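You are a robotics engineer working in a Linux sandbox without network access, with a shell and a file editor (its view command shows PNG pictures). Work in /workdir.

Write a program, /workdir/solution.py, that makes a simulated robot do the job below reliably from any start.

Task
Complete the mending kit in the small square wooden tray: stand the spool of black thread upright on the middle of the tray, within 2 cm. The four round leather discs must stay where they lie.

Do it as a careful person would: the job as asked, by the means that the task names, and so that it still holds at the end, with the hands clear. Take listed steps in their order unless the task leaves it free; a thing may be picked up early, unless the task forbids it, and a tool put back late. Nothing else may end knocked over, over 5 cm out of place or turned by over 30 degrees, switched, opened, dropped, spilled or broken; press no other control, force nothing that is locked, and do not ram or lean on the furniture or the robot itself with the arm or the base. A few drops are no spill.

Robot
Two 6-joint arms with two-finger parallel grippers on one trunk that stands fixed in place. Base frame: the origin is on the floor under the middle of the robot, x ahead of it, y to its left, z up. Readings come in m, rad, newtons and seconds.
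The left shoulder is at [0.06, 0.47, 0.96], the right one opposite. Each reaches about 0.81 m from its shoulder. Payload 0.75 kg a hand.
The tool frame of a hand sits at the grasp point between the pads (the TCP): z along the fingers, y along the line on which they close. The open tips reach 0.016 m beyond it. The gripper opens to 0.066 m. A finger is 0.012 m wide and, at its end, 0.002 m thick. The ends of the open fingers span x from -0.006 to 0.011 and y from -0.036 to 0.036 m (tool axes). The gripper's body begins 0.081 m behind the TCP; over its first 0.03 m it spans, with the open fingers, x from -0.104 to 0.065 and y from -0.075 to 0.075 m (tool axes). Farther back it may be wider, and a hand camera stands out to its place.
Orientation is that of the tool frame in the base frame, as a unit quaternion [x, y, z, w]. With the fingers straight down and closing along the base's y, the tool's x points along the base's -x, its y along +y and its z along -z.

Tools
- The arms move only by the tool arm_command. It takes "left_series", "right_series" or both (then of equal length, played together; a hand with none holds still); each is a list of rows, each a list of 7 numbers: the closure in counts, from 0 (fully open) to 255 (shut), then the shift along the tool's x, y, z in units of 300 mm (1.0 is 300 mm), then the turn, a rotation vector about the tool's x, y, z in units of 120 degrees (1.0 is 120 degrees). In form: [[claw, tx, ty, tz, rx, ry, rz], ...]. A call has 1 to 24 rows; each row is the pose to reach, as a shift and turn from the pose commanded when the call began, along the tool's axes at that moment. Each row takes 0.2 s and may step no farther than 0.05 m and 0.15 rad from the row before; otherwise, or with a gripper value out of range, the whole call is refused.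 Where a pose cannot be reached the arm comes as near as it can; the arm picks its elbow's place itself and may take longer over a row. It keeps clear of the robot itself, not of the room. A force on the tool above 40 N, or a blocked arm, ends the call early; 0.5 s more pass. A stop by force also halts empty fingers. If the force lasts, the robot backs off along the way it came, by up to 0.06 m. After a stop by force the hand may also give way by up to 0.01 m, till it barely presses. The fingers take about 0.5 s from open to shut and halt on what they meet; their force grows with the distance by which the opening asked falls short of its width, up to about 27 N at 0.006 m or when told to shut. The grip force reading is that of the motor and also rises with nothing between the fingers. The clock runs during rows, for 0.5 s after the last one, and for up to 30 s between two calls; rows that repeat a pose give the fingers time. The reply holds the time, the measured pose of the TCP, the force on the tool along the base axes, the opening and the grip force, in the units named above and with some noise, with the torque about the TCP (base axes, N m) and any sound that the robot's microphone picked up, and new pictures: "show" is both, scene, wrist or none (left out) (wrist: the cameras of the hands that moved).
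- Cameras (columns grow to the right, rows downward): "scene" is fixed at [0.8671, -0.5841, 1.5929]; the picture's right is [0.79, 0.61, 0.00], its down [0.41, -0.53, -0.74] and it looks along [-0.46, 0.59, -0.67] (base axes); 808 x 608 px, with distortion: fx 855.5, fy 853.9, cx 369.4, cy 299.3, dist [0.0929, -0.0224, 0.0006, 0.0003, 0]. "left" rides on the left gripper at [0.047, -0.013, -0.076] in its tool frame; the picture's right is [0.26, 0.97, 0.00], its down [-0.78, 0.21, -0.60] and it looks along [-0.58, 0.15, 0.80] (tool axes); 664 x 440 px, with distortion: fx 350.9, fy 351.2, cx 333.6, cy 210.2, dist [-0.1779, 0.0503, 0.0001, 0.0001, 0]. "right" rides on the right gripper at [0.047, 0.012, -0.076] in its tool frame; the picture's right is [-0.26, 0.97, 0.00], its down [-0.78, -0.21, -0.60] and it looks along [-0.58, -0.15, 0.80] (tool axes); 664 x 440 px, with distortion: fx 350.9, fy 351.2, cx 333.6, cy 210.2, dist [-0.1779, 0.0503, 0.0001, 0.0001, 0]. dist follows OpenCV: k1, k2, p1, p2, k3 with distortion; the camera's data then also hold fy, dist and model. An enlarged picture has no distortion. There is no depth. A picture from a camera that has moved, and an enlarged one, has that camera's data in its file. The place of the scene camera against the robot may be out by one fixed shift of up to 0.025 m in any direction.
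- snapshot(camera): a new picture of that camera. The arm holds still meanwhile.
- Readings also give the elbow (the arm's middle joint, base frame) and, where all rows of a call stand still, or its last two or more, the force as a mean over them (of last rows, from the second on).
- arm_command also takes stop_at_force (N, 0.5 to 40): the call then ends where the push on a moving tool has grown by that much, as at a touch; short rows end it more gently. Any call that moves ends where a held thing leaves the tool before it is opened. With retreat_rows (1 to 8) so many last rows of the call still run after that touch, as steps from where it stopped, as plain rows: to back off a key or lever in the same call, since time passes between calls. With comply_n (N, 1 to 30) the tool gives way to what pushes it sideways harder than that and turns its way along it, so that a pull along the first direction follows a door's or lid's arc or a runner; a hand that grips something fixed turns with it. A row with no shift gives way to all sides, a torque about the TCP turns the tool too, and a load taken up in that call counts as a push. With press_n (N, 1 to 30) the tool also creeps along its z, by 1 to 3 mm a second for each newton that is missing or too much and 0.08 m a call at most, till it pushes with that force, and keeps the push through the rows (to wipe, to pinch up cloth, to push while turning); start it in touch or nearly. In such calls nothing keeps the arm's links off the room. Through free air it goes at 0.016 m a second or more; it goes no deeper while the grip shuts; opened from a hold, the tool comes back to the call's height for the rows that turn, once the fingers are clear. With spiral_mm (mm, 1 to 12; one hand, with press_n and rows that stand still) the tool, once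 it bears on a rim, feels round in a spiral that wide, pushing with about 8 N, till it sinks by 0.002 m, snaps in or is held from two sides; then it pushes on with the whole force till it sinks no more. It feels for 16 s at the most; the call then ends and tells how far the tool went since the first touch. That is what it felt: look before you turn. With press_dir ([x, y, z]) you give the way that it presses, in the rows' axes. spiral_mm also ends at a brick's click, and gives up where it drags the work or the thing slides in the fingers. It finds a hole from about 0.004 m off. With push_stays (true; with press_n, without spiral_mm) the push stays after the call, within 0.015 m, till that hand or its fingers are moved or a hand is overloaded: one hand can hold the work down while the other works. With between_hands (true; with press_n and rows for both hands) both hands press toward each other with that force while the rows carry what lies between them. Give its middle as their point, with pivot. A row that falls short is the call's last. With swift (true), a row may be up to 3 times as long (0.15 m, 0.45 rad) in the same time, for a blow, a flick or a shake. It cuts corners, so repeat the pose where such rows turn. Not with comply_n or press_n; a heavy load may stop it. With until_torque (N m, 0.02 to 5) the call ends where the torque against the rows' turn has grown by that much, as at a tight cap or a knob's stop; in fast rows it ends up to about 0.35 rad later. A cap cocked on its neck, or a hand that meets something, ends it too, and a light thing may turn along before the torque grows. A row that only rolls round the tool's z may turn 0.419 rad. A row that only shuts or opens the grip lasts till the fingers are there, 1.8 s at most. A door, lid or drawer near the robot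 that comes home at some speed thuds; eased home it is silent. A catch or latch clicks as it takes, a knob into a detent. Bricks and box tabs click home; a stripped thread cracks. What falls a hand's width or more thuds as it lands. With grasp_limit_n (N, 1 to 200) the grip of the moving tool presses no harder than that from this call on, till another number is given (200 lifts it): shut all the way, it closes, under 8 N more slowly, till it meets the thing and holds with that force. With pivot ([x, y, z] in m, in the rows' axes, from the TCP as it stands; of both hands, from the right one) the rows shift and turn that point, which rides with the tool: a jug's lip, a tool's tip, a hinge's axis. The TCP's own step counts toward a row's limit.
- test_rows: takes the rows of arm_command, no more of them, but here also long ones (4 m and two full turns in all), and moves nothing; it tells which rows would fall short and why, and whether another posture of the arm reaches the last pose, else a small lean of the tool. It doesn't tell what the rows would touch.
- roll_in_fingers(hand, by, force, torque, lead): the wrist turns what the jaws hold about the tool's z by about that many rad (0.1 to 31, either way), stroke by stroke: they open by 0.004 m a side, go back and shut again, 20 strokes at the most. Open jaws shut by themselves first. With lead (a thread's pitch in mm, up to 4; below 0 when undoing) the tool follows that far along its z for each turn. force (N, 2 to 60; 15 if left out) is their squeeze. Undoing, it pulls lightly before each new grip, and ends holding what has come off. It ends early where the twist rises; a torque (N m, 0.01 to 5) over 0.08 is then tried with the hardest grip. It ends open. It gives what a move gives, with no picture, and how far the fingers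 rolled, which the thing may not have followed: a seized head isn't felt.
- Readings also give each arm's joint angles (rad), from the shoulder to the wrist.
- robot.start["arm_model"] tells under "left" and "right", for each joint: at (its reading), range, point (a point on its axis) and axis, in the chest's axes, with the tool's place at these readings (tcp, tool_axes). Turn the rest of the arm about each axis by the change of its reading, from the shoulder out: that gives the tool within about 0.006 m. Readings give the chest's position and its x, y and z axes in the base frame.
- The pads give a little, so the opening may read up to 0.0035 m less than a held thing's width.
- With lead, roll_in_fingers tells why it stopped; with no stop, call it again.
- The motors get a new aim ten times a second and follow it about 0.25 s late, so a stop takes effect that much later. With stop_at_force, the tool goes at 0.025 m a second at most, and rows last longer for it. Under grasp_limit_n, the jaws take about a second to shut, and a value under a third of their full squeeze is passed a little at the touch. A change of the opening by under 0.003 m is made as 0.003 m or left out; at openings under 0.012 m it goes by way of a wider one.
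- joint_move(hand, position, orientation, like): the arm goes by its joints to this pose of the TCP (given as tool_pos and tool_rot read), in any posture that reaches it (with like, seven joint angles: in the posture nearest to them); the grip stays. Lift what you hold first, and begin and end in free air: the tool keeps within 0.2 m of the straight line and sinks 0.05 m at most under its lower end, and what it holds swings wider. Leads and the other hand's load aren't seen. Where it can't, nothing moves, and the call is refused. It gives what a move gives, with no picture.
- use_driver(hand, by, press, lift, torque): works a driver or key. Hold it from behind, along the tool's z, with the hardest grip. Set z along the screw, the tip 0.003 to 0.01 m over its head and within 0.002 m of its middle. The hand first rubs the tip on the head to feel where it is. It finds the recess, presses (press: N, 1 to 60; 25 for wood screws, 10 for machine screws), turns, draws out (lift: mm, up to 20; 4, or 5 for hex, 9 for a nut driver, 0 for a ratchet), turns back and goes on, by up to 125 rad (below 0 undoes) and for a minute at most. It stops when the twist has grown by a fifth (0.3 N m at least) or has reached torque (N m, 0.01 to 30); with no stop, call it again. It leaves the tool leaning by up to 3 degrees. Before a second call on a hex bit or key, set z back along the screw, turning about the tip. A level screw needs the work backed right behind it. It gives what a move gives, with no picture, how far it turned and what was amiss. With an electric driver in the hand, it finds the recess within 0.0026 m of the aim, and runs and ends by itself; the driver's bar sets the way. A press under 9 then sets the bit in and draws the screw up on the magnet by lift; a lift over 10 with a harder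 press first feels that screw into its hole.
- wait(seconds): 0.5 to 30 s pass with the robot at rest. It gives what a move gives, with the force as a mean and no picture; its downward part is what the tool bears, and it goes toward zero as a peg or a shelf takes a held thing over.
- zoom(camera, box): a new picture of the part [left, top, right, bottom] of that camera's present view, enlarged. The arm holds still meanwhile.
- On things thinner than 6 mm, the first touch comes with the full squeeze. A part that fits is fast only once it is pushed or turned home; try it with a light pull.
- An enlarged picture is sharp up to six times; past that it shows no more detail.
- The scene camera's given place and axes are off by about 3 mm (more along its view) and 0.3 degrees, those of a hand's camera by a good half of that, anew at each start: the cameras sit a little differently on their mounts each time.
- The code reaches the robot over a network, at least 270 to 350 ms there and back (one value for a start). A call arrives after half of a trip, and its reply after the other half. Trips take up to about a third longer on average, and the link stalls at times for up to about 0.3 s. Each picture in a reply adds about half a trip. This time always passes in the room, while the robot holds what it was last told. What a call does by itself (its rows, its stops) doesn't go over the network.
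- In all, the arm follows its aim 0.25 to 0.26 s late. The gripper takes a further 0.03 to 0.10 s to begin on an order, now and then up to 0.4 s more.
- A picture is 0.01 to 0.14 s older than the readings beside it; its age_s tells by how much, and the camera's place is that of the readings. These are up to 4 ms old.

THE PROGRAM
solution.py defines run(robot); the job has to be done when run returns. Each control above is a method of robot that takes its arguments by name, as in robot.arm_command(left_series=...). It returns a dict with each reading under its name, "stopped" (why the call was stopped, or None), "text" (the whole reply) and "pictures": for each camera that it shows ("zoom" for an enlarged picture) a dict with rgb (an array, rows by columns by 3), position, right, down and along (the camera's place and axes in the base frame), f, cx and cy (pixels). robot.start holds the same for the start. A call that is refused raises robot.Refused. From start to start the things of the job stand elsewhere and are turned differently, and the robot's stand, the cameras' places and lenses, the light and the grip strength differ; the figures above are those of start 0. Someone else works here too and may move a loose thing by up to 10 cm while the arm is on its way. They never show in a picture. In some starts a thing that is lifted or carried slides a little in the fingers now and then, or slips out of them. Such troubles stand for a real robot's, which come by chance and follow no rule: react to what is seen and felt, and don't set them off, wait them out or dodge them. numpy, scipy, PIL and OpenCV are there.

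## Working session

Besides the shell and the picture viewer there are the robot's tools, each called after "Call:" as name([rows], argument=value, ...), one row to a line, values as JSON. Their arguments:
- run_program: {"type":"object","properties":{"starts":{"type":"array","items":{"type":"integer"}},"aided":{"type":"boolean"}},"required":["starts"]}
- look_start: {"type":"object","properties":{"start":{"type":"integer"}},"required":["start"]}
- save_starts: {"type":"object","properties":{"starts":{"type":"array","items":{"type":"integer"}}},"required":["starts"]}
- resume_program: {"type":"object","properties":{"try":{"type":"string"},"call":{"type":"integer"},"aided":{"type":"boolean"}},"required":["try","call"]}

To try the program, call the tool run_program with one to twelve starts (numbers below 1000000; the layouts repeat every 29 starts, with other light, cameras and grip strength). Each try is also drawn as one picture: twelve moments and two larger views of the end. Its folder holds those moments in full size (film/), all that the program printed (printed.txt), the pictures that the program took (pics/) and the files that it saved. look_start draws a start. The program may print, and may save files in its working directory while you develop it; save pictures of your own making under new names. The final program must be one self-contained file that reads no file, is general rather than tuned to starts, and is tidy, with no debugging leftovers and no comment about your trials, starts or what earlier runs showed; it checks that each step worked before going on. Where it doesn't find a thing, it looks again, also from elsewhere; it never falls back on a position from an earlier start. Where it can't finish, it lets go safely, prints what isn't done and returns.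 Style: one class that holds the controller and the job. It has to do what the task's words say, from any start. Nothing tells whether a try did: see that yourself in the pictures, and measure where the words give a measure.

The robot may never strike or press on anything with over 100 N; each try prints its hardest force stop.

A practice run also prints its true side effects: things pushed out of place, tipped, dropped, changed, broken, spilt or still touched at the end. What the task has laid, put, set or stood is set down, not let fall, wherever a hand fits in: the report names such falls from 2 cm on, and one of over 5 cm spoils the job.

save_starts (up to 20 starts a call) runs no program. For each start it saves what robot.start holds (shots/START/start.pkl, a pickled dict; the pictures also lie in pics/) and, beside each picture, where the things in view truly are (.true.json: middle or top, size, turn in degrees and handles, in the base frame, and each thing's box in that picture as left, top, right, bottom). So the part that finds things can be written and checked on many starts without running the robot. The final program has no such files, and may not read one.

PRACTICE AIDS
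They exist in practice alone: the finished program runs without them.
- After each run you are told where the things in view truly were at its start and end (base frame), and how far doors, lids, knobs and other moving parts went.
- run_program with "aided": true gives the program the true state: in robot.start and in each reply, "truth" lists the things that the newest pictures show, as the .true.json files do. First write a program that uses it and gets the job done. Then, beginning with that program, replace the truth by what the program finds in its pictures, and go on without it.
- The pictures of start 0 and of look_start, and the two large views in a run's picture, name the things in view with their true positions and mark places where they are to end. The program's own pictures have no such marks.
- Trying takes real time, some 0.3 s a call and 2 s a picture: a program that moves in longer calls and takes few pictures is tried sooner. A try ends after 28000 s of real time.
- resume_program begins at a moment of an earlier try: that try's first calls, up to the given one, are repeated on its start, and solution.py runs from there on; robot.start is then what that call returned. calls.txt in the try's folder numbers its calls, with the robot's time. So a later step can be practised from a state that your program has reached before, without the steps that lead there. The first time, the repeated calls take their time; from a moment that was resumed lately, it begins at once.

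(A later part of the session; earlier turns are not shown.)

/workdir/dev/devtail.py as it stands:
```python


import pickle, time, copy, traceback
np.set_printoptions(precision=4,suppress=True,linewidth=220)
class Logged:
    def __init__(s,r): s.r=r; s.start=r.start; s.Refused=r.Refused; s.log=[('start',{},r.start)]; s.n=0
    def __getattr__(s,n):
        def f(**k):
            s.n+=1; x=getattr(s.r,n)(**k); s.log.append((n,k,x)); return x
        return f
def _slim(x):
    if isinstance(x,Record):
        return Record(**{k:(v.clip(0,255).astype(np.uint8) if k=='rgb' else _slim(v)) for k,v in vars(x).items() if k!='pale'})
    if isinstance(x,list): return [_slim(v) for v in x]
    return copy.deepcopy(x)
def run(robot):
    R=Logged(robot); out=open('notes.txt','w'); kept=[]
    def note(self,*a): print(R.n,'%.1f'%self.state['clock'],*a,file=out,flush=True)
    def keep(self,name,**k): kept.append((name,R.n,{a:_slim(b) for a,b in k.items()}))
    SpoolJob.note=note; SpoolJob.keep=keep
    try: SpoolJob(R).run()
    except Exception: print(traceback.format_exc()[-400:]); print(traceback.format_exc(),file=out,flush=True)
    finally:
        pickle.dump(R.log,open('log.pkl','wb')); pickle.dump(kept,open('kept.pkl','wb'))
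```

View /workdir/dev/m.png

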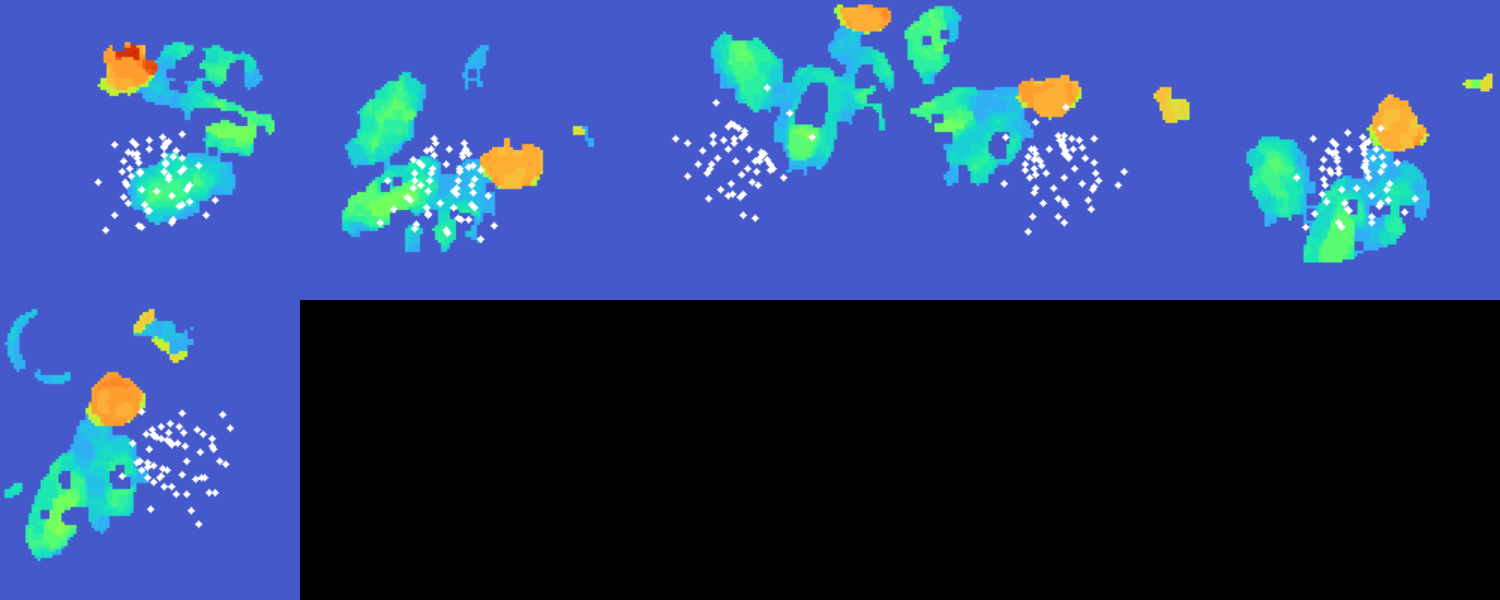

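```bash
cd /workdir/dev && ls && wc -l p[0-9]_*.py devtail.py && cat p1_head.py p2_see.py
```

```text
S7.pkl
build.sh
cal.py
clear.py
clut.py
common.py
ctl.py
data7.py
devtail.py
explib.py
kin.py
lib.py
logwrap.py
m.png
m0.png
m12.png
m18.png
m24.png
m30.png
m36.png
m6.png
offl.py
old
p1_head.py
p2_see.py
p3_room.py
p4_kin.py
p5_job.py
show.py
sp.png
t_E.py
t_J.py
t_park.py
t_prof.py
t_scene.py
t_st.py
t_tall.py
t_trk.py
t_v.py
t_w.py
t_x.py
   67 p1_head.py
  332 p2_see.py
   94 p3_room.py
  136 p4_kin.py
  430 p5_job.py
   24 devtail.py
 1083 total
"""Stands the spool of thread upright on the middle of the wooden tray."""
from itertools import combinations, product
from types import SimpleNamespace as Record

import cv2
import numpy as np
from scipy import ndimage
from scipy.optimize import least_squares
from scipy.spatial.transform import Rotation

UP = np.array([0.0, 0.0, 1.0])
TABLE_Z = 0.75
JOINTS = [0, 1, 3, 4, 5, 6]

# The hand and its moves, in metres.
FULL_OPENING, NARROW_OPENING = 0.066, 0.037
STAND_OFF = 0.07
# Ways to grip: how far above the spool's middle, how far toward the fingertips, and how much each is liked.
GRIPS = [(0.017, 0.003, 0.003), (0.02, 0.007, 0.0)]
FAST, CARRY, SLOW = 0.03, 0.02, 0.008

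# The map of the table: its first corner, its cells' size and their numbers.
MAP_CORNER, MAP_CELL, MAP_SHAPE = np.array([0.15, -0.6, TABLE_Z]), 0.004, (200, 300, 48)
SURVEY_HALF = 0.19

# The things, in metres.
SPOOL_HALF, FLANGE_RADIUS, FLANGE_THICK, THREAD_RADIUS = 0.028, 0.0102, 0.0054, 0.0085
TRAY_HALF, TRAY_CORNER, TRAY_RIM, TRAY_FLOOR = 0.0525, 0.011, 0.012, 0.004
DISC_RADIUS, DISC_OFFSET, DISC_EDGE = 0.018, 0.027, 0.0058
WOOD = (215, 175, 115)
DISCS = [((1, 1), (175, 45, 50)), ((1, -1), (170, 112, 70)),
         ((-1, -1), (235, 230, 220)), ((-1, 1), (62, 58, 62))]

# Corners of a finger's blade and of its root: tool x, distance from the pad, tool z.
FINGER_PARTS = [
    [(x, u, z) for x, thick, z in [(-0.001, 0.003, 0.016), (0.011, 0.003, 0.016),
                                   (0.022, 0.018, -0.04), (-0.022, 0.02, -0.058)] for u in (0, thick)],
    [(x, u, z) for x, z in [(0.022, -0.04), (0.033, -0.053), (0.03, -0.068), (-0.024, -0.068),
                            (-0.022, -0.058)] for u in (0, 0.022)]]


def unit(v):
    return v / np.maximum(np.linalg.norm(v, axis=-1, keepdims=True), 1e-9)


def turn(vector):
    return Rotation.from_rotvec(vector).as_matrix()


def turn_vector(matrix):
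    return Rotation.from_matrix(matrix).as_rotvec()


def angle_between(a, b):
    return np.arccos(np.clip(np.sum(unit(a) * unit(b), axis=-1), -1, 1))


def heading(angle):
    return np.stack([np.cos(angle), np.sin(angle), 0 * angle], -1)


def frame_about(axis):
    """A rotation matrix whose third column is the given axis."""
    side = unit(np.cross(np.eye(3)[np.argmin(np.abs(axis))], axis))
    return np.column_stack([side, np.cross(axis, side), axis])


# ---------------------------------------------------------------- pictures

def make_view(picture):
    """A picture without distortion, with its pinhole camera and the mask of its usable pixels."""
    rows, cols = picture["rgb"].shape[:2]
    dist = np.asarray(picture.get("dist", np.zeros(5)), float)
    lens = np.array([[picture["f"], 0, picture["cx"]], [0, picture.get("fy", picture["f"]), picture["cy"]], [0, 0, 1]])
    pad = int(0.08 * cols) if dist[0] < 0 else 0
    f, centre = picture["f"], np.array([picture["cx"], picture["cy"]]) + pad
    pinhole = np.array([[f, 0, centre[0]], [0, f, centre[1]], [0, 0, 1]])
    u, v = cv2.initUndistortRectifyMap(lens, dist, None, pinhole, (cols + 2 * pad, rows + 2 * pad), cv2.CV_32FC1)
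    rgb = cv2.remap(np.ascontiguousarray(picture["rgb"]), u, v, cv2.INTER_CUBIC, borderMode=cv2.BORDER_REPLICATE)
    rgb = cv2.GaussianBlur(rgb.astype(np.float32), (0, 0), 0.6)
    return Record(rgb=rgb, pale=(rgb.min(2) + rgb[..., 1]) / 2, f=f, centre=centre, lens=(lens, dist), size=(cols, rows),
                  usable=((u >= 0) & (v >= 0) & (u <= cols - 1) & (v <= rows - 1)).astype(np.uint8),
                  position=np.array(picture["position"], float),
                  axes=np.array([picture["right"], picture["down"], picture["along"]], float))


def project(view, points):
    local = (points - view.position) @ view.axes.T
    return local[..., :2] / np.maximum(local[..., 2:], 1e-3) * view.f + view.centre


def rays(view, pixels):
    flat = (pixels - view.centre) / view.f
    return unit(np.concatenate([flat, np.ones_like(flat[..., :1])], -1) @ view.axes)


def on_level(view, pixels, z):
    """Where the rays through the pixels come down to height z."""
    ray = rays(view, pixels)
    return view.position + ray * ((z - view.position[2]) / np.minimum(ray[..., 2], -0.02))[..., None]


def sample(image, pixels):
    """The image's values at these pixels; zero outside it."""
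    flat = np.clip(pixels.reshape(-1, 2), -9, 9999).astype(np.float32)
    grid = np.resize(flat, (len(flat) // 1024 + 1, 1024, 2))
    values = cv2.remap(image, grid, None, cv2.INTER_LINEAR)
    return values.reshape(-1, *image.shape[2:])[:len(flat)].reshape(pixels.shape[:-1] + image.shape[2:])


def mask_out(view, corners, margin):
    """Marks the outline of a convex body as not usable."""
    outline = cv2.convexHull(np.clip(project(view, corners), -5000, 5000).astype(np.int32))
    cv2.fillConvexPoly(view.usable, outline, 0)
    cv2.polylines(view.usable, [outline], True, 0, margin)


def outline_in_picture(view, outline, origin, axes):
    """A model's edge points, their pixels, the directions across the edges there and the colour steps to expect."""
    points, across, step = outline((view.position - origin) @ axes)
    places, across = origin + points @ axes.T, across @ axes.T
    pixels = project(view, places)
    edge = project(view, places + 1e-4 * np.cross(across, unit(places - view.position))) - pixels
    normal = unit(edge[:, ::-1] * [1, -1])
    normal *= np.sign(np.sum(normal * (project(view, places + 1e-4 * across) - pixels), 1))[:, None]
    return points, pixels, normal, step


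def edge_contrast(view, pixels, normal, step, half):
    """How strongly the expected colour step shows at each of several pixels for every edge point."""
    inner, outer = (sample(view.rgb, pixels + side * half * normal[:, None]) for side in (-1, 1))
    return np.sum((inner - outer) * step[:, None], 2) / (np.maximum(inner, outer).mean(2) + 40)


def slide_outline(view, outline, origin, axes, reach):
    """Slides a model across the picture, by up to reach metres, to where most of its edges show; gives the origin and their share."""
    _, pixels, normal, step = outline_in_picture(view, outline, origin, axes)
    scale = view.f / ((origin - view.position) @ view.axes[2])
    half = max(0.0007 * scale, 1.5)
    steps = np.arange(-reach * scale, reach * scale, 0.7 * half)
    shifts = np.stack(np.meshgrid(steps, steps), -1).reshape(-1, 2)
    pixels = pixels[:, None] + shifts
    seen = sample(view.usable, pixels) > 0
    share = np.mean(np.where(seen, np.clip(edge_contrast(view, pixels, normal, step, half) / 0.3, -0.2, 1), 0.2), 0)
    return origin + shifts[np.argmax(share)] / scale @ view.axes[:2], share.max()


def fit_outline(view, outline, origin, axes, prior, reach):
    """Moves a model until its outline lies on the picture's edges.

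    outline(eye) gives, in the model's frame, edge points, the directions across these edges and
    the colour step to expect there. prior(origin, axes) gives further residuals in units of their
    spread. Returns the pose, each point's agreement (nan where hidden) and the points.
    """
    bloom = 0.0
    for span in np.maximum(reach * np.array([1, 0.7, 0.5, 0.35, 0.25, 0, 0]), 2.0):
        points, pixels, normal, step = outline_in_picture(view, outline, origin, axes)
        offsets = np.linspace(-1, 1, 25) * span
        line = pixels[:, None] + normal[:, None] * offsets[:, None]
        contrast = edge_contrast(view, line, normal, step, max(span / 10, 0.8))
        best = np.argmax(contrast * (1 - 0.4 * (offsets / span) ** 2), 1)
        strength = contrast[np.arange(len(best)), best]
        peak = np.maximum(contrast - 0.6 * strength[:, None], 1e-9) * (np.abs(np.arange(25) - best[:, None]) <= 5)
        found = peak @ offsets / peak.sum(1)
        seen = sample(view.usable, line).min(1) > 0
        weight = np.clip(strength / 0.2, 0, 1) * seen * (best > 0) * (best < 24)
        target, glare = pixels + normal * found[:, None], np.sign(step.sum(1))

        def residuals(x):
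            moved, turned = origin + x[:3], turn(x[3:6]) @ axes
            gap = np.sum((project(view, moved + points @ turned.T) - target) * normal, 1) + (bloom + x[6]) * glare
            return np.concatenate([gap, prior(moved, turned), x[:3] / 0.05, x[3:6], [(bloom + x[6]) / 0.4]])

        x = np.zeros(7)
        slope = np.column_stack([(residuals(1e-5 * e) - residuals(x)) / 1e-5 for e in np.eye(7)])
        for _ in range(4):
            gaps = residuals(x)
            w = np.ones(len(gaps))
            w[:len(points)] = weight / (1 + (gaps[:len(points)] / (0.35 * span)) ** 2) / (0.6 * span) ** 2
            information = slope.T @ (slope * w[:, None])
            x -= np.linalg.solve(information, slope.T @ (w * gaps))
        agreement = weight * np.exp(-(residuals(x)[:len(points)] / 1.3) ** 2)
        origin, axes, bloom = origin + x[:3], turn(x[3:6]) @ axes, bloom + x[6]
    return Record(origin=origin, axes=axes, axis=axes[:, 2], agreement=np.where(seen, agreement, np.nan), points=points)


def known_mean(values, default=0.0):
    known = values[~np.isnan(values)]
    return known.mean() if len(known) > 3 else default


# ---------------------------------------------------------------- the spool

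def spool_parts(eye, points):
    """What the rays from the eye through the points meet first: 0 nothing, 1 a flange, 2 the thread."""
    ray = points - eye
    a, b = np.sum(ray[:, :2] ** 2, 1), ray[:, :2] @ eye[:2]
    rise = np.where(np.abs(ray[:, 2]) < 1e-9, 1e-9, ray[:, 2])
    inner = SPOOL_HALF - FLANGE_THICK
    nearest, part = np.full(len(ray), np.inf), np.zeros(len(ray), int)
    for radius, low, high, label in [(FLANGE_RADIUS, inner, SPOOL_HALF, 1), (THREAD_RADIUS, -inner, inner, 2),
                                     (FLANGE_RADIUS, -SPOOL_HALF, -inner, 1)]:
        root = np.sqrt(np.maximum(b * b - a * (eye[:2] @ eye[:2] - radius ** 2), 0))
        ends = (low - eye[2]) / rise, (high - eye[2]) / rise
        enter, leave = np.maximum((-b - root) / a, np.minimum(*ends)), np.minimum((-b + root) / a, np.maximum(*ends))
        first = (enter < leave) & (enter < nearest)
        nearest[first], part[first] = enter[first], label
    return part


def spool_outline(eye):
    """The visible borders of the spool's pale flanges and dark thread, each pointing to its darker side."""
    inner = SPOOL_HALF - FLANGE_THICK
    facing = np.arctan2(eye[1], eye[0])
    ring = heading(facing + np.linspace(0, 2 * np.pi, 36, endpoint=False))
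    points, tangents = [], []
    for radius, z in [(FLANGE_RADIUS, SPOOL_HALF), (FLANGE_RADIUS, inner), (THREAD_RADIUS, inner)]:
        for end in (-1, 1):
            points.append(ring * radius + UP * z * end)
            tangents.append(np.cross(UP, ring))
    middle = SPOOL_HALF - FLANGE_THICK / 2
    for radius, levels in [(FLANGE_RADIUS, [end * middle + d for end in (-1, 1) for d in (-0.001, 0.001)]),
                           (THREAD_RADIUS, np.linspace(-0.019, 0.019, 8))]:
        for side in (-1, 1):
            graze = facing + side * np.arccos(min(radius / np.hypot(eye[0], eye[1]), 1))
            points.append(heading(graze) * radius + np.outer(levels, UP))
            tangents.append(np.tile(UP, (len(levels), 1)))
    points = np.concatenate(points)
    across = unit(np.cross(np.concatenate(tangents), points - eye))
    near, far = ([spool_parts(eye, points + s * gap * across) for s in (-1, 1)] for gap in (5e-5, 6e-4))
    keep = (near[0] != near[1]) & (near[0] == far[0]) & (near[1] == far[1])
    paleness = np.array([1, 2, 0])
    across *= np.sign(paleness[near[0]] - paleness[near[1]])[:, None]
    return points[keep], across[keep], np.tile([0.1, 0.5, 0.4], (keep.sum(), 1))


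def spool_likeness(view, centres, axes):
    """How much the picture looks like the spool (0 to 1) for each of many poses."""
    toward = unit(view.position - centres)
    axes = axes * np.where(np.sum(axes * toward, 1) < 0, -1, 1)[:, None]
    side = unit(np.cross(axes, toward))
    front = np.cross(side, axes)
    middle = SPOOL_HALF - FLANGE_THICK / 2

    def shade(points):
        pixels = project(view, points)
        return sample(view.pale, pixels), sample(view.usable, pixels).astype(np.float32)

    def around_flange(end, angles, inset):
        centre = centres + end * middle * axes
        sight = unit(view.position - centre)
        rise = np.abs(np.sum(axes * sight, 1))
        height = FLANGE_RADIUS * rise + FLANGE_THICK / 2 * np.sqrt(1 - np.minimum(rise, 1) ** 2)
        lengthwise = np.cross(sight, side) * (height - inset)[:, None]
        return shade(centre[:, None] + side[:, None] * ((FLANGE_RADIUS - inset) * np.cos(angles))[:, None]
                     + lengthwise[:, None] * np.sin(angles)[:, None])

    def share(values, seen):
        return (np.sum(np.clip(values, 0, 1) * seen, 1) + 0.3 * np.sum(1 - seen, 1)) / seen.shape[1]

    circle, arc = np.linspace(0, 2 * np.pi, 12, endpoint=False), np.linspace(-2.8, -0.34, 5)
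    (cap, cap_seen), (beside_cap, _) = around_flange(1, circle, 0.002), around_flange(1, circle, -0.0025)
    (foot, foot_seen), (beside_foot, _) = around_flange(-1, arc, 0.0018), around_flange(-1, arc, -0.0025)
    spots = np.array([(0.0068 if s else 0.0085, s, z) for s in (-0.005, 0, 0.005) for z in (-0.017, -0.006, 0.005, 0.015)])
    thread, thread_seen = shade(centres[:, None] + spots @ np.stack([front, side, axes], 1))
    level = np.maximum(np.median(cap, 1), 60)[:, None]
    dark = np.sort(thread, 1)[:, -2:-1]
    even = share((cap - dark) / np.maximum(level - dark, 1) / 0.7, cap_seen)
    return (share((level - thread) / level / 0.4, thread_seen) ** 3 * even
            * (0.45 * share((cap - beside_cap) / level / 0.4, cap_seen)
               + 0.35 * share((foot - dark) / level / 0.3, foot_seen)
               + 0.2 * share((foot - beside_foot) / level / 0.3, foot_seen)))


def spool_guesses(view, lying, within, levels, count):
    """The likeliest poses (centre, axis) of a spool that stands or lies on one of the levels."""
    bright = cv2.erode(view.pale, np.ones((2, 2))) > np.maximum(1.35 * ndimage.minimum_filter(view.pale, 41) + 25, 70)
    pixels = np.argwhere(bright & (view.usable > 0))[:, ::-1].astype(float)
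    end_z = FLANGE_RADIUS if lying else 2 * SPOOL_HALF - FLANGE_THICK / 2
    ends = on_level(view, pixels, np.mean(levels) + end_z)
    keep = np.flatnonzero(within(ends))
    if not len(keep):
        return []
    cell = 0.002 if lying else 0.0013
    pixels = pixels[keep[np.unique(np.round(ends[keep, :2] / cell) @ [1e4, 1], return_index=True)[1]]]
    ends = np.concatenate([on_level(view, pixels, z + end_z) for z in levels])
    directions = heading(np.linspace(0, 2 * np.pi, 72, endpoint=False)) if lying else UP[None]
    ends, axes = np.repeat(ends, len(directions), 0), np.tile(directions, (len(ends), 1))
    centres = ends - (SPOOL_HALF - FLANGE_THICK / 2) * axes
    level = sample(view.pale, project(view, ends))
    front = unit(np.cross(np.cross(axes, view.position - centres), axes)) * THREAD_RADIUS
    keep = np.sum(axes * (view.position - centres), 1) > 0
    for along in (-0.012, 0.0, 0.012):
        keep &= sample(view.pale, project(view, centres + front + along * axes)) < 0.85 * level
    if lying:
        keep &= sample(view.pale, project(view, 2 * centres - ends + front)) > 0.45 * level
    centres, axes = centres[keep], axes[keep]
    likeness = np.concatenate([np.zeros(0)] + [spool_likeness(view, centres[i:i + 20000], axes[i:i + 20000])
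                                               for i in range(0, len(centres), 20000)])
    guesses = []
    while len(guesses) < count and likeness.max(initial=0) > 0.3:
        best = np.argmax(likeness)
        guesses.append((centres[best], axes[best]))
        likeness[angle_between(centres - view.position, centres[best] - view.position)
                 < 0.008 / np.linalg.norm(centres[best] - view.position)] = 0
    return guesses


def fit_spool(view, centre, axis, tilt_spread=0.1, depth_spread=0.03, reach=0.003):
    """The spool's exact pose near a guess, with a score from 0 to 1."""
    def prior(origin, axes):
        return np.concatenate([(origin - centre) / depth_spread, (axes[:, 2] - axis) / tilt_spread])

    scale = view.f / np.linalg.norm(centre - view.position)
    fit = fit_outline(view, spool_outline, centre, frame_about(axis), prior, max(reach * scale, 3))
    ends = [known_mean(fit.agreement[fit.points[:, 2] * end > 0.021], 0.3) for end in (-1, 1)]
    fit.score = np.sqrt(spool_likeness(view, fit.origin[None], fit.axis[None])[0] * np.mean(ends))
    fit.seams = known_mean(fit.agreement[np.isclose(np.abs(fit.points[:, 2]), SPOOL_HALF - FLANGE_THICK)])
    return fit


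def track_spool(view, centre, axis, reach):
    """Finds the spool again no farther than reach from where it is expected."""
    return fit_spool(view, slide_outline(view, spool_outline, centre, frame_about(axis), reach)[0], axis, 0.06, 0.01, 0.0015)


# ---------------------------------------------------------------- the tray

def rounded_square(half, corner, count):
    """Points on a square with round corners, and their outward normals."""
    straight = np.linspace(-1, 1, count) * (half - corner)
    bend = heading(np.radians([22.5, 45, 67.5]))
    points = np.concatenate([np.column_stack([half + 0 * straight, straight, 0 * straight]),
                             bend * corner + np.array([1, 1, 0]) * (half - corner)])
    normals = np.concatenate([np.tile([1.0, 0, 0], (count, 1)), bend])
    quarters = [turn(UP * k * np.pi / 2).T for k in range(4)]
    return np.concatenate([points @ q for q in quarters]), np.concatenate([normals @ q for q in quarters])


def tray_outline(eye):
    """The tray's silhouette and the borders of its discs, with the colour step across each."""
    rim, normals = rounded_square(TRAY_HALF, TRAY_CORNER, 12)
    away = np.sum(normals * (rim - eye), 1) > 0
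    points = [rim + np.where(away[:, None], UP * (TRAY_RIM - 0.0004) - normals * 0.0006, UP * 0.0005 - normals * 0.0005)]
    across, steps = [normals], [np.tile([0.6, 0.4, 0.0], (len(rim), 1))]
    ring = heading(np.linspace(0, 2 * np.pi, 24, endpoint=False))
    for corner, colour in DISCS:
        border = np.array([*corner, 0]) * DISC_OFFSET + ring * DISC_RADIUS
        border[:, 2] = np.where(np.sum(ring * (border - eye), 1) > 0, DISC_EDGE, TRAY_FLOOR)
        at_rim = border + (eye - border) * ((TRAY_RIM - border[:, 2]) / (eye[2] - border[:, 2]))[:, None]
        clear = np.abs(at_rim[:, :2]).max(1) < TRAY_HALF - 0.006
        step = np.subtract(colour, WOOD)
        points.append(border[clear])
        across.append(ring[clear])
        steps.append(np.tile(step / np.abs(step).sum() * 1.3, (clear.sum(), 1)))
    points = np.concatenate(points)
    return points, unit(np.cross(np.cross(UP, np.concatenate(across)), eye - points)), np.concatenate(steps)


def tray_guess(view, middle, half):
    """The best match (centre, yaw, likeness) of the tray's pattern within a square of the table."""
    cell, reach = 0.002, 30
    grid = np.arange(-half - reach * cell, half + reach * cell, cell)
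    level = np.stack(np.broadcast_arrays(middle[0] + grid[:, None], middle[1] + grid, TABLE_Z + 0.006), -1)
    pixels = project(view, level)
    plan, seen = sample(view.rgb, pixels), sample(view.usable, pixels) > 0
    plan[~seen] = 70
    x, y = np.meshgrid(*[np.arange(-reach, reach + 1) * cell] * 2, indexing="ij")
    best = (-1.0, None, 0.0)
    for yaw in np.radians(np.arange(0, 360, 8)):
        u, v = x * np.cos(yaw) + y * np.sin(yaw), y * np.cos(yaw) - x * np.sin(yaw)
        pattern = np.full(x.shape + (3,), 45, np.float32)
        pattern[np.maximum(np.abs(u), np.abs(v)) < TRAY_HALF] = WOOD
        for (a, b), colour in DISCS:
            pattern[np.hypot(u - a * DISC_OFFSET, v - b * DISC_OFFSET) < DISC_RADIUS] = colour
        match = cv2.matchTemplate(plan, cv2.GaussianBlur(pattern, (0, 0), 1), cv2.TM_CCOEFF_NORMED)
        i, j = np.unravel_index(np.argmax(match), match.shape)
        if match[i, j] > best[0]:
            best = (match[i, j], level[i + reach, j + reach] * [1, 1, 0] + UP * TABLE_Z, yaw)
    return best[1], turn(UP * best[2]), best[0]


def fit_tray(view, centre, axes, tilt_spread=0.1, depth_spread=0.03, reach=0.007):
    """The tray's exact pose near a guess, with a score from 0 to 1."""
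    def prior(origin, turned):
        return np.concatenate([(origin - centre) / depth_spread, (turned[:, 2] - axes[:, 2]) / tilt_spread])

    scale = view.f / np.linalg.norm(centre - view.position)
    fit = fit_outline(view, tray_outline, centre, axes, prior, max(reach * scale, 4))
    fit.score = np.nansum(fit.agreement) / max(np.sum(~np.isnan(fit.agreement)), 40)
    return fit


def track_tray(view, centre, axes, reach):
    """Finds the tray again no farther than reach from where it is expected, even if only a part of it shows."""
    fit = fit_tray(view, slide_outline(view, tray_outline, centre, axes, reach)[0], axes, 0.03, 0.01, 0.005)
    return fit_tray(view, fit.origin, fit.axes, 0.03, 0.01, 0.002)
```

```bash
cd /workdir/dev && cat p3_room.py p4_kin.py
```

```text
# ---------------------------------------------------------------- what else stands on the table

def relief(views, middle):
    """Points on the surfaces round a spot of the table, found by sweeping a level plane through the views."""
    cell = 0.00125
    count = int(2 * (SURVEY_HALF + 0.02) / cell)
    levels = np.arange(TABLE_Z - 0.012, TABLE_Z + 0.15, 0.004)

    def plan_to_picture(view, z):
        corner = np.append(middle[:2] - cell * count / 2, z)
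        lens = np.array([[view.f, 0, view.centre[0]], [0, view.f, view.centre[1]], [0, 0, 1]])
        return lens @ view.axes @ np.column_stack([[cell, 0, 0], [0, cell, 0], corner - view.position])

    def in_plan(view, image, z):
        return cv2.warpPerspective(image, plan_to_picture(view, z), (count, count),
                                   flags=cv2.INTER_LINEAR | cv2.WARP_INVERSE_MAP)

    def window(a, b):
        return cv2.GaussianBlur(cv2.transform(a * b, np.ones((1, 3))), (0, 0), 2.2)

    details = [np.log(view.rgb + 25) - cv2.GaussianBlur(np.log(view.rgb + 25), (0, 0), 3.5) for view in views]
    masks = [cv2.erode(view.usable, np.ones((11, 11))) for view in views]
    agreement = []
    for z in levels:
        plans = [in_plan(view, detail, z) for view, detail in zip(views, details)]
        seen = [in_plan(view, mask, z) for view, mask in zip(views, masks)]
        power = [window(plan, plan) + 0.002 for plan in plans]
        pairs = [(2 * window(plans[a], plans[b]) / (power[a] + power[b]), seen[a] * seen[b])
                 for a, b in combinations(range(len(views)), 2)]
        agreement.append(sum(match * both for match, both in pairs) / (sum(both for _, both in pairs) + np.float32(0.2)))
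    heights = []
    for view, mask in zip(views, masks):
        volume = np.array([cv2.warpPerspective(match, np.diag([0.5, 0.5, 1]) @ plan_to_picture(view, z), mask[::2, ::2].shape[::-1])
                           for match, z in zip(agreement, levels)]) * mask[::2, ::2]
        best, top = volume.argmax(0), volume.max(0)
        rival = np.max(volume * (np.abs(np.arange(len(levels))[:, None, None] - best) > 4), 0)
        heights.append(np.where((top > 0.45) & (top > rival + 0.1), levels[best], 0).astype(np.float32))
    points = []
    for view, height in zip(views, heights):
        found = on_level(view, np.argwhere(height)[:, ::-1] * 2.0, height[height > 0])
        votes = sum(np.abs(sample(other_height, np.round(project(other, found) / 2)) - found[:, 2]) < 0.006
                    for other, other_height in zip(views, heights))
        points.append(found[(votes > 1) & (np.abs(found - middle)[:, :2].max(1) < SURVEY_HALF)])
    return np.concatenate(points)


def map_cells(points):
    """The index of each point's cell in the map of the table."""
    cells = np.clip(np.round((points - MAP_CORNER) / MAP_CELL).astype(int), 0, np.subtract(MAP_SHAPE, 1))
    return tuple(np.moveaxis(cells, -1, 0))


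def map_places(z):
    """The middles of the map's cells at height z."""
    x, y = np.indices(MAP_SHAPE[:2]) * MAP_CELL + MAP_CORNER[:2, None, None]
    return np.stack([x, y, np.full(x.shape, z)], -1)


def height_map(points):
    """The top of the things in each cell, without stray points and without what lies flat."""
    counts = np.zeros(MAP_SHAPE, np.float32)
    np.add.at(counts, map_cells(points), 1)
    solid = (counts > 0) & (ndimage.uniform_filter(counts, 3) * 27 > 24)
    solid[..., :5] = False
    parts, _ = ndimage.label(ndimage.binary_dilation(solid))
    solid &= np.bincount(parts.ravel(), solid.ravel())[parts] > 25
    return ndimage.grey_closing(np.max(solid * np.arange(MAP_SHAPE[2]), 2), 3) * MAP_CELL + TABLE_Z


def distance_field(heights):
    """For each cell of the map, the distance to what the hand must not touch.

    Low things count a little smaller than they are, since brushing them does no harm. Tall things get
    a crown, since pins that stick out of them hardly show in the pictures.
    """
    heights = np.nan_to_num(heights, nan=TABLE_Z)
    levels = TABLE_Z + np.arange(MAP_SHAPE[2]) * MAP_CELL
    tall = ndimage.binary_fill_holes(ndimage.binary_opening(heights > TABLE_Z + 0.065))
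    solid = levels < np.where(tall, np.maximum(heights, TABLE_Z + 0.1), ndimage.median_filter(heights, 3) - 0.007)[..., None]
    solid |= ndimage.binary_dilation(tall)[..., None] & (np.abs(levels - TABLE_Z - 0.102) < 0.007)
    return ndimage.distance_transform_edt(~solid) * MAP_CELL if solid.any() else np.ones(MAP_SHAPE)


def bare_table(view):
    """For each cell of the map: 1 where the view shows the table's plain dark cover, -1 something else, 0 nothing."""
    light = np.log(cv2.GaussianBlur(view.rgb, (0, 0), 1.2) + 25)
    rough = np.max(ndimage.morphological_gradient(light, (5, 5, 1)), 2)
    pixels = project(view, map_places(TABLE_Z))
    light, rough, seen = sample(light, pixels), sample(rough, pixels), sample(view.usable, pixels) > 0
    darker = seen & (light.mean(2) <= np.percentile(light.mean(2)[seen], 40))
    apart = light - np.median(light[darker], 0)
    return seen * np.where((rough < 0.25) & (np.ptp(apart, axis=2) < 0.2) & (np.abs(apart.mean(2)) < 0.55), 1, -1)


# ---------------------------------------------------------------- the arms

def describe_arm(start, hand):
    """An arm's links, limits and camera from the robot's own data, with first guesses of its joints' errors.

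    lag is by how much a joint's reading differs from its command when it turns forward and backward;
    offset is by how much the joint truly differs from its reading.
    """
    model = start["arm_model"][hand]
    points = np.array(model["point"])
    upper, fore = points[3] - points[1], points[5] - points[3]
    mirror = np.sign(model["axis"][0][2])
    limits = np.array(model["range"])[JOINTS]
    eye = np.subtract(start["pictures"][hand]["position"], start[hand + "_tool_pos"])
    return Record(hand=hand, shoulder=points[1] + start["chest position"], upper=np.linalg.norm(upper),
                  fore=np.linalg.norm(fore), wrist=np.linalg.norm(np.array(model["tcp"]) - points[5]),
                  crook=model["at"][3] - angle_between(upper, fore), signs=np.array([mirror, 1, 1, mirror, 1, mirror]),
                  low=np.maximum(limits[:, 0], [-1.9, -1.0, 0.44, -2.5, 0.17, -3.05]),
                  high=np.minimum(limits[:, 1], [1.9, 2.0, 2.4, 2.5, 2.1, 3.05]),
                  eye=Rotation.from_quat(start[hand + "_tool_rot"]).inv().apply(eye),
                  lag=np.array([[-0.004, 0.008, -0.008, -0.003, 0.0, -0.005], [0.004, 0.046, 0.014, 0.003, 0.014, 0.005]]),
                  offset=np.zeros(6), sightings=[], command=None, claw=0, load=None, parked=False)


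def tool_pose(arm, q):
    """Forward kinematics: the tool's position and axes for rows of six joint angles."""
    upper = Rotation.from_euler("ZY", np.stack([q[..., 0], q[..., 1] + arm.crook], -1))
    fore = Rotation.from_euler("ZY", np.stack([q[..., 0], q[..., 1] + q[..., 2]], -1))
    tool = fore * Rotation.from_euler("ZYZ", q[..., 3:])
    return (arm.shoulder + upper.apply(UP) * arm.upper + fore.apply(UP) * arm.fore + tool.apply(UP) * arm.wrist,
            tool.as_matrix())


def joint_angles(arm, position, axes):
    """Inverse kinematics, with the elbow up and the wrist bent forward; gives the readings to aim for."""
    wrist = position - arm.wrist * axes[..., 2] - arm.shoulder
    waist, out = np.arctan2(wrist[..., 1], wrist[..., 0]), np.hypot(wrist[..., 0], wrist[..., 1])
    bend = np.arccos(np.clip((np.sum(wrist ** 2, -1) - arm.upper ** 2 - arm.fore ** 2) / (2 * arm.upper * arm.fore), -1, 1))
    upper = np.arctan2(out, wrist[..., 2]) - np.arctan2(arm.fore * np.sin(bend), arm.upper + arm.fore * np.cos(bend))
    m = np.swapaxes(Rotation.from_euler("ZY", np.stack([waist, upper + bend], -1)).as_matrix(), -1, -2) @ axes
    return np.stack([waist, upper - arm.crook, bend + arm.crook, np.arctan2(m[..., 1, 2], m[..., 0, 2]),
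                     np.arccos(np.clip(m[..., 2, 2], -1, 1)), np.arctan2(m[..., 2, 1], -m[..., 2, 0])], -1) - arm.offset


def joint_room(arm, position, axes):
    """About how far, in metres, the tool could still shift from these poses; below 0 out of reach."""
    q = joint_angles(arm, position, axes)
    return np.min(np.minimum(q - arm.low, arm.high - q) * [0.3, 0.13, 0.06, 0.05, 0.07, 0.05], -1)


def leaning(yaw, lean):
    """Tool axes with the fingers leaning from straight down toward the direction yaw."""
    return Rotation.from_euler("ZY", [yaw, np.pi - lean]).as_matrix()


def bearing(arm, place):
    return np.arctan2(place[1] - arm.shoulder[1], place[0] - arm.shoulder[0])


def distance_from(arm, place):
    return np.linalg.norm((place - arm.shoulder)[:2])


def viewpoint(arm, place, distance, above_tips, yaw=0.0, aside=0.0):
    """The steepest pose in reach from which the hand's camera sees a place past the fingertips."""
    sight = unit([0.005 + above_tips, aside, 0.016] - arm.eye)
    axes = np.array([leaning(bearing(arm, place) + yaw, lean) for lean in np.radians(np.arange(8, 50, 2))])
    positions = place - axes @ (arm.eye + distance * sight)
    best = np.argmax(np.minimum(joint_room(arm, positions, axes), 0.02))
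    return positions[best], axes[best]


def straight(arm, start, position, axes):
    """Joint angles along the straight line from the joint angles start to a pose."""
    here, facing = tool_pose(arm, start + arm.offset)
    share = np.linspace(0, 1, 12)[1:, None]
    path = joint_angles(arm, here + share * (position - here), turn(share * turn_vector(axes @ facing.T)) @ facing)
    return np.vstack([start, np.clip(path, arm.low, arm.high)])


def paced(arm, path, step):
    """The path cut into rows of about this length, with a gentle start and end."""
    lengths = np.linalg.norm(np.diff(tool_pose(arm, path)[0], axis=0), axis=1)
    along = np.append(0, np.cumsum(np.maximum(lengths, np.abs(np.diff(path, axis=0)).max(1) / 6) + 1e-9))
    share = np.linspace(0, 1, int(along[-1] / step) + 4)[1:]
    share = 0.5 * share + 0.25 * (1 - np.cos(np.pi * share))
    return np.column_stack([np.interp(share * along[-1], along, angles) for angles in path.T])


def hand_points(opening):
    """Points on the fingers, the rail, the camera and the housing, in the tool frame."""
    points = []
    for z in np.linspace(0.016, -0.08, 13):
        back = np.interp(-z, [-0.016, 0.058, 0.08], [-0.001, -0.023, -0.025])
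        front = np.interp(-z, [-0.016, 0.04, 0.055, 0.08], [0.011, 0.022, 0.033, 0.03])
        thick = np.interp(-z, [-0.016, 0.045], [0.003, 0.022])
        points += [(x, side * (opening / 2 + u), z) for x in (back, front) for u in (0, thick) for side in (-1, 1)]
    points += [(x, y, z) for x, z in [(-0.035, -0.081), (0, -0.081), (0.034, -0.081), (0.034, -0.105), (-0.104, -0.085)]
               for y in np.linspace(-0.075, 0.075, 11)]
    points += [(x, y, z) for x, z in [(0.045, -0.072), (0.065, -0.08), (0.06, -0.1), (0.04, -0.14)]
               for y in np.linspace(-0.027, 0.027, 5)]
    return np.array(points)


def spool_points(pose):
    """Points on the rims of the spool's ends."""
    ring = heading(np.linspace(0, 2 * np.pi, 8, endpoint=False)) * FLANGE_RADIUS
    return pose.origin + np.vstack([ring + SPOOL_HALF * UP, ring - SPOOL_HALF * UP]) @ frame_about(pose.axis).T


def holding(lean, height, depth):
    """The spool's pose in the tool frame when the fingers meet its axis at this angle, height above its middle and depth."""
    axis = -np.array([np.sin(lean), 0, np.cos(lean)])
    pinch = np.array([0.0045, 0, depth])
    return Record(origin=pinch - height * axis, axis=axis, pinch=pinch, height=height)


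def poses_round(hold, centre, axis):
    """All the tool poses, round the spool's axis, that put the held spool at this place."""
    spins = turn(np.outer(np.radians(np.arange(0, 360, 3)), axis))
    axes = spins @ frame_about(axis) @ frame_about(hold.axis).T
    return centre - axes @ hold.origin, axes


def resting_angles(arm, camera):
    """Joint angles that keep the arm high up, on its own side and out of the camera's view of the table."""
    yaws = np.sign(arm.shoulder[1]) * np.arange(0, 0.91, 0.1)
    q = joint_angles(arm, arm.shoulder + 0.28 * heading(yaws) + 0.12 * UP, np.array([leaning(yaw, 0.0) for yaw in yaws]))
    tips = tool_pose(arm, q)[0]
    elbows = arm.shoulder + arm.upper * Rotation.from_euler("ZY", q[:, :2] + [0, arm.crook]).apply(UP)
    links = np.concatenate([np.linspace(a, tips + arm.wrist * UP, 6) for a in (elbows, tips)]) - camera
    sights = unit(map_places(TABLE_Z)[50:151:10, 80:221:10].reshape(-1, 3) - camera)
    hidden = np.linalg.norm(np.cross(links[:, :, None], sights), axis=-1).min(0) < 0.1
    return q[np.argmin(hidden.mean(1) + 0.02 * np.abs(yaws))]
```

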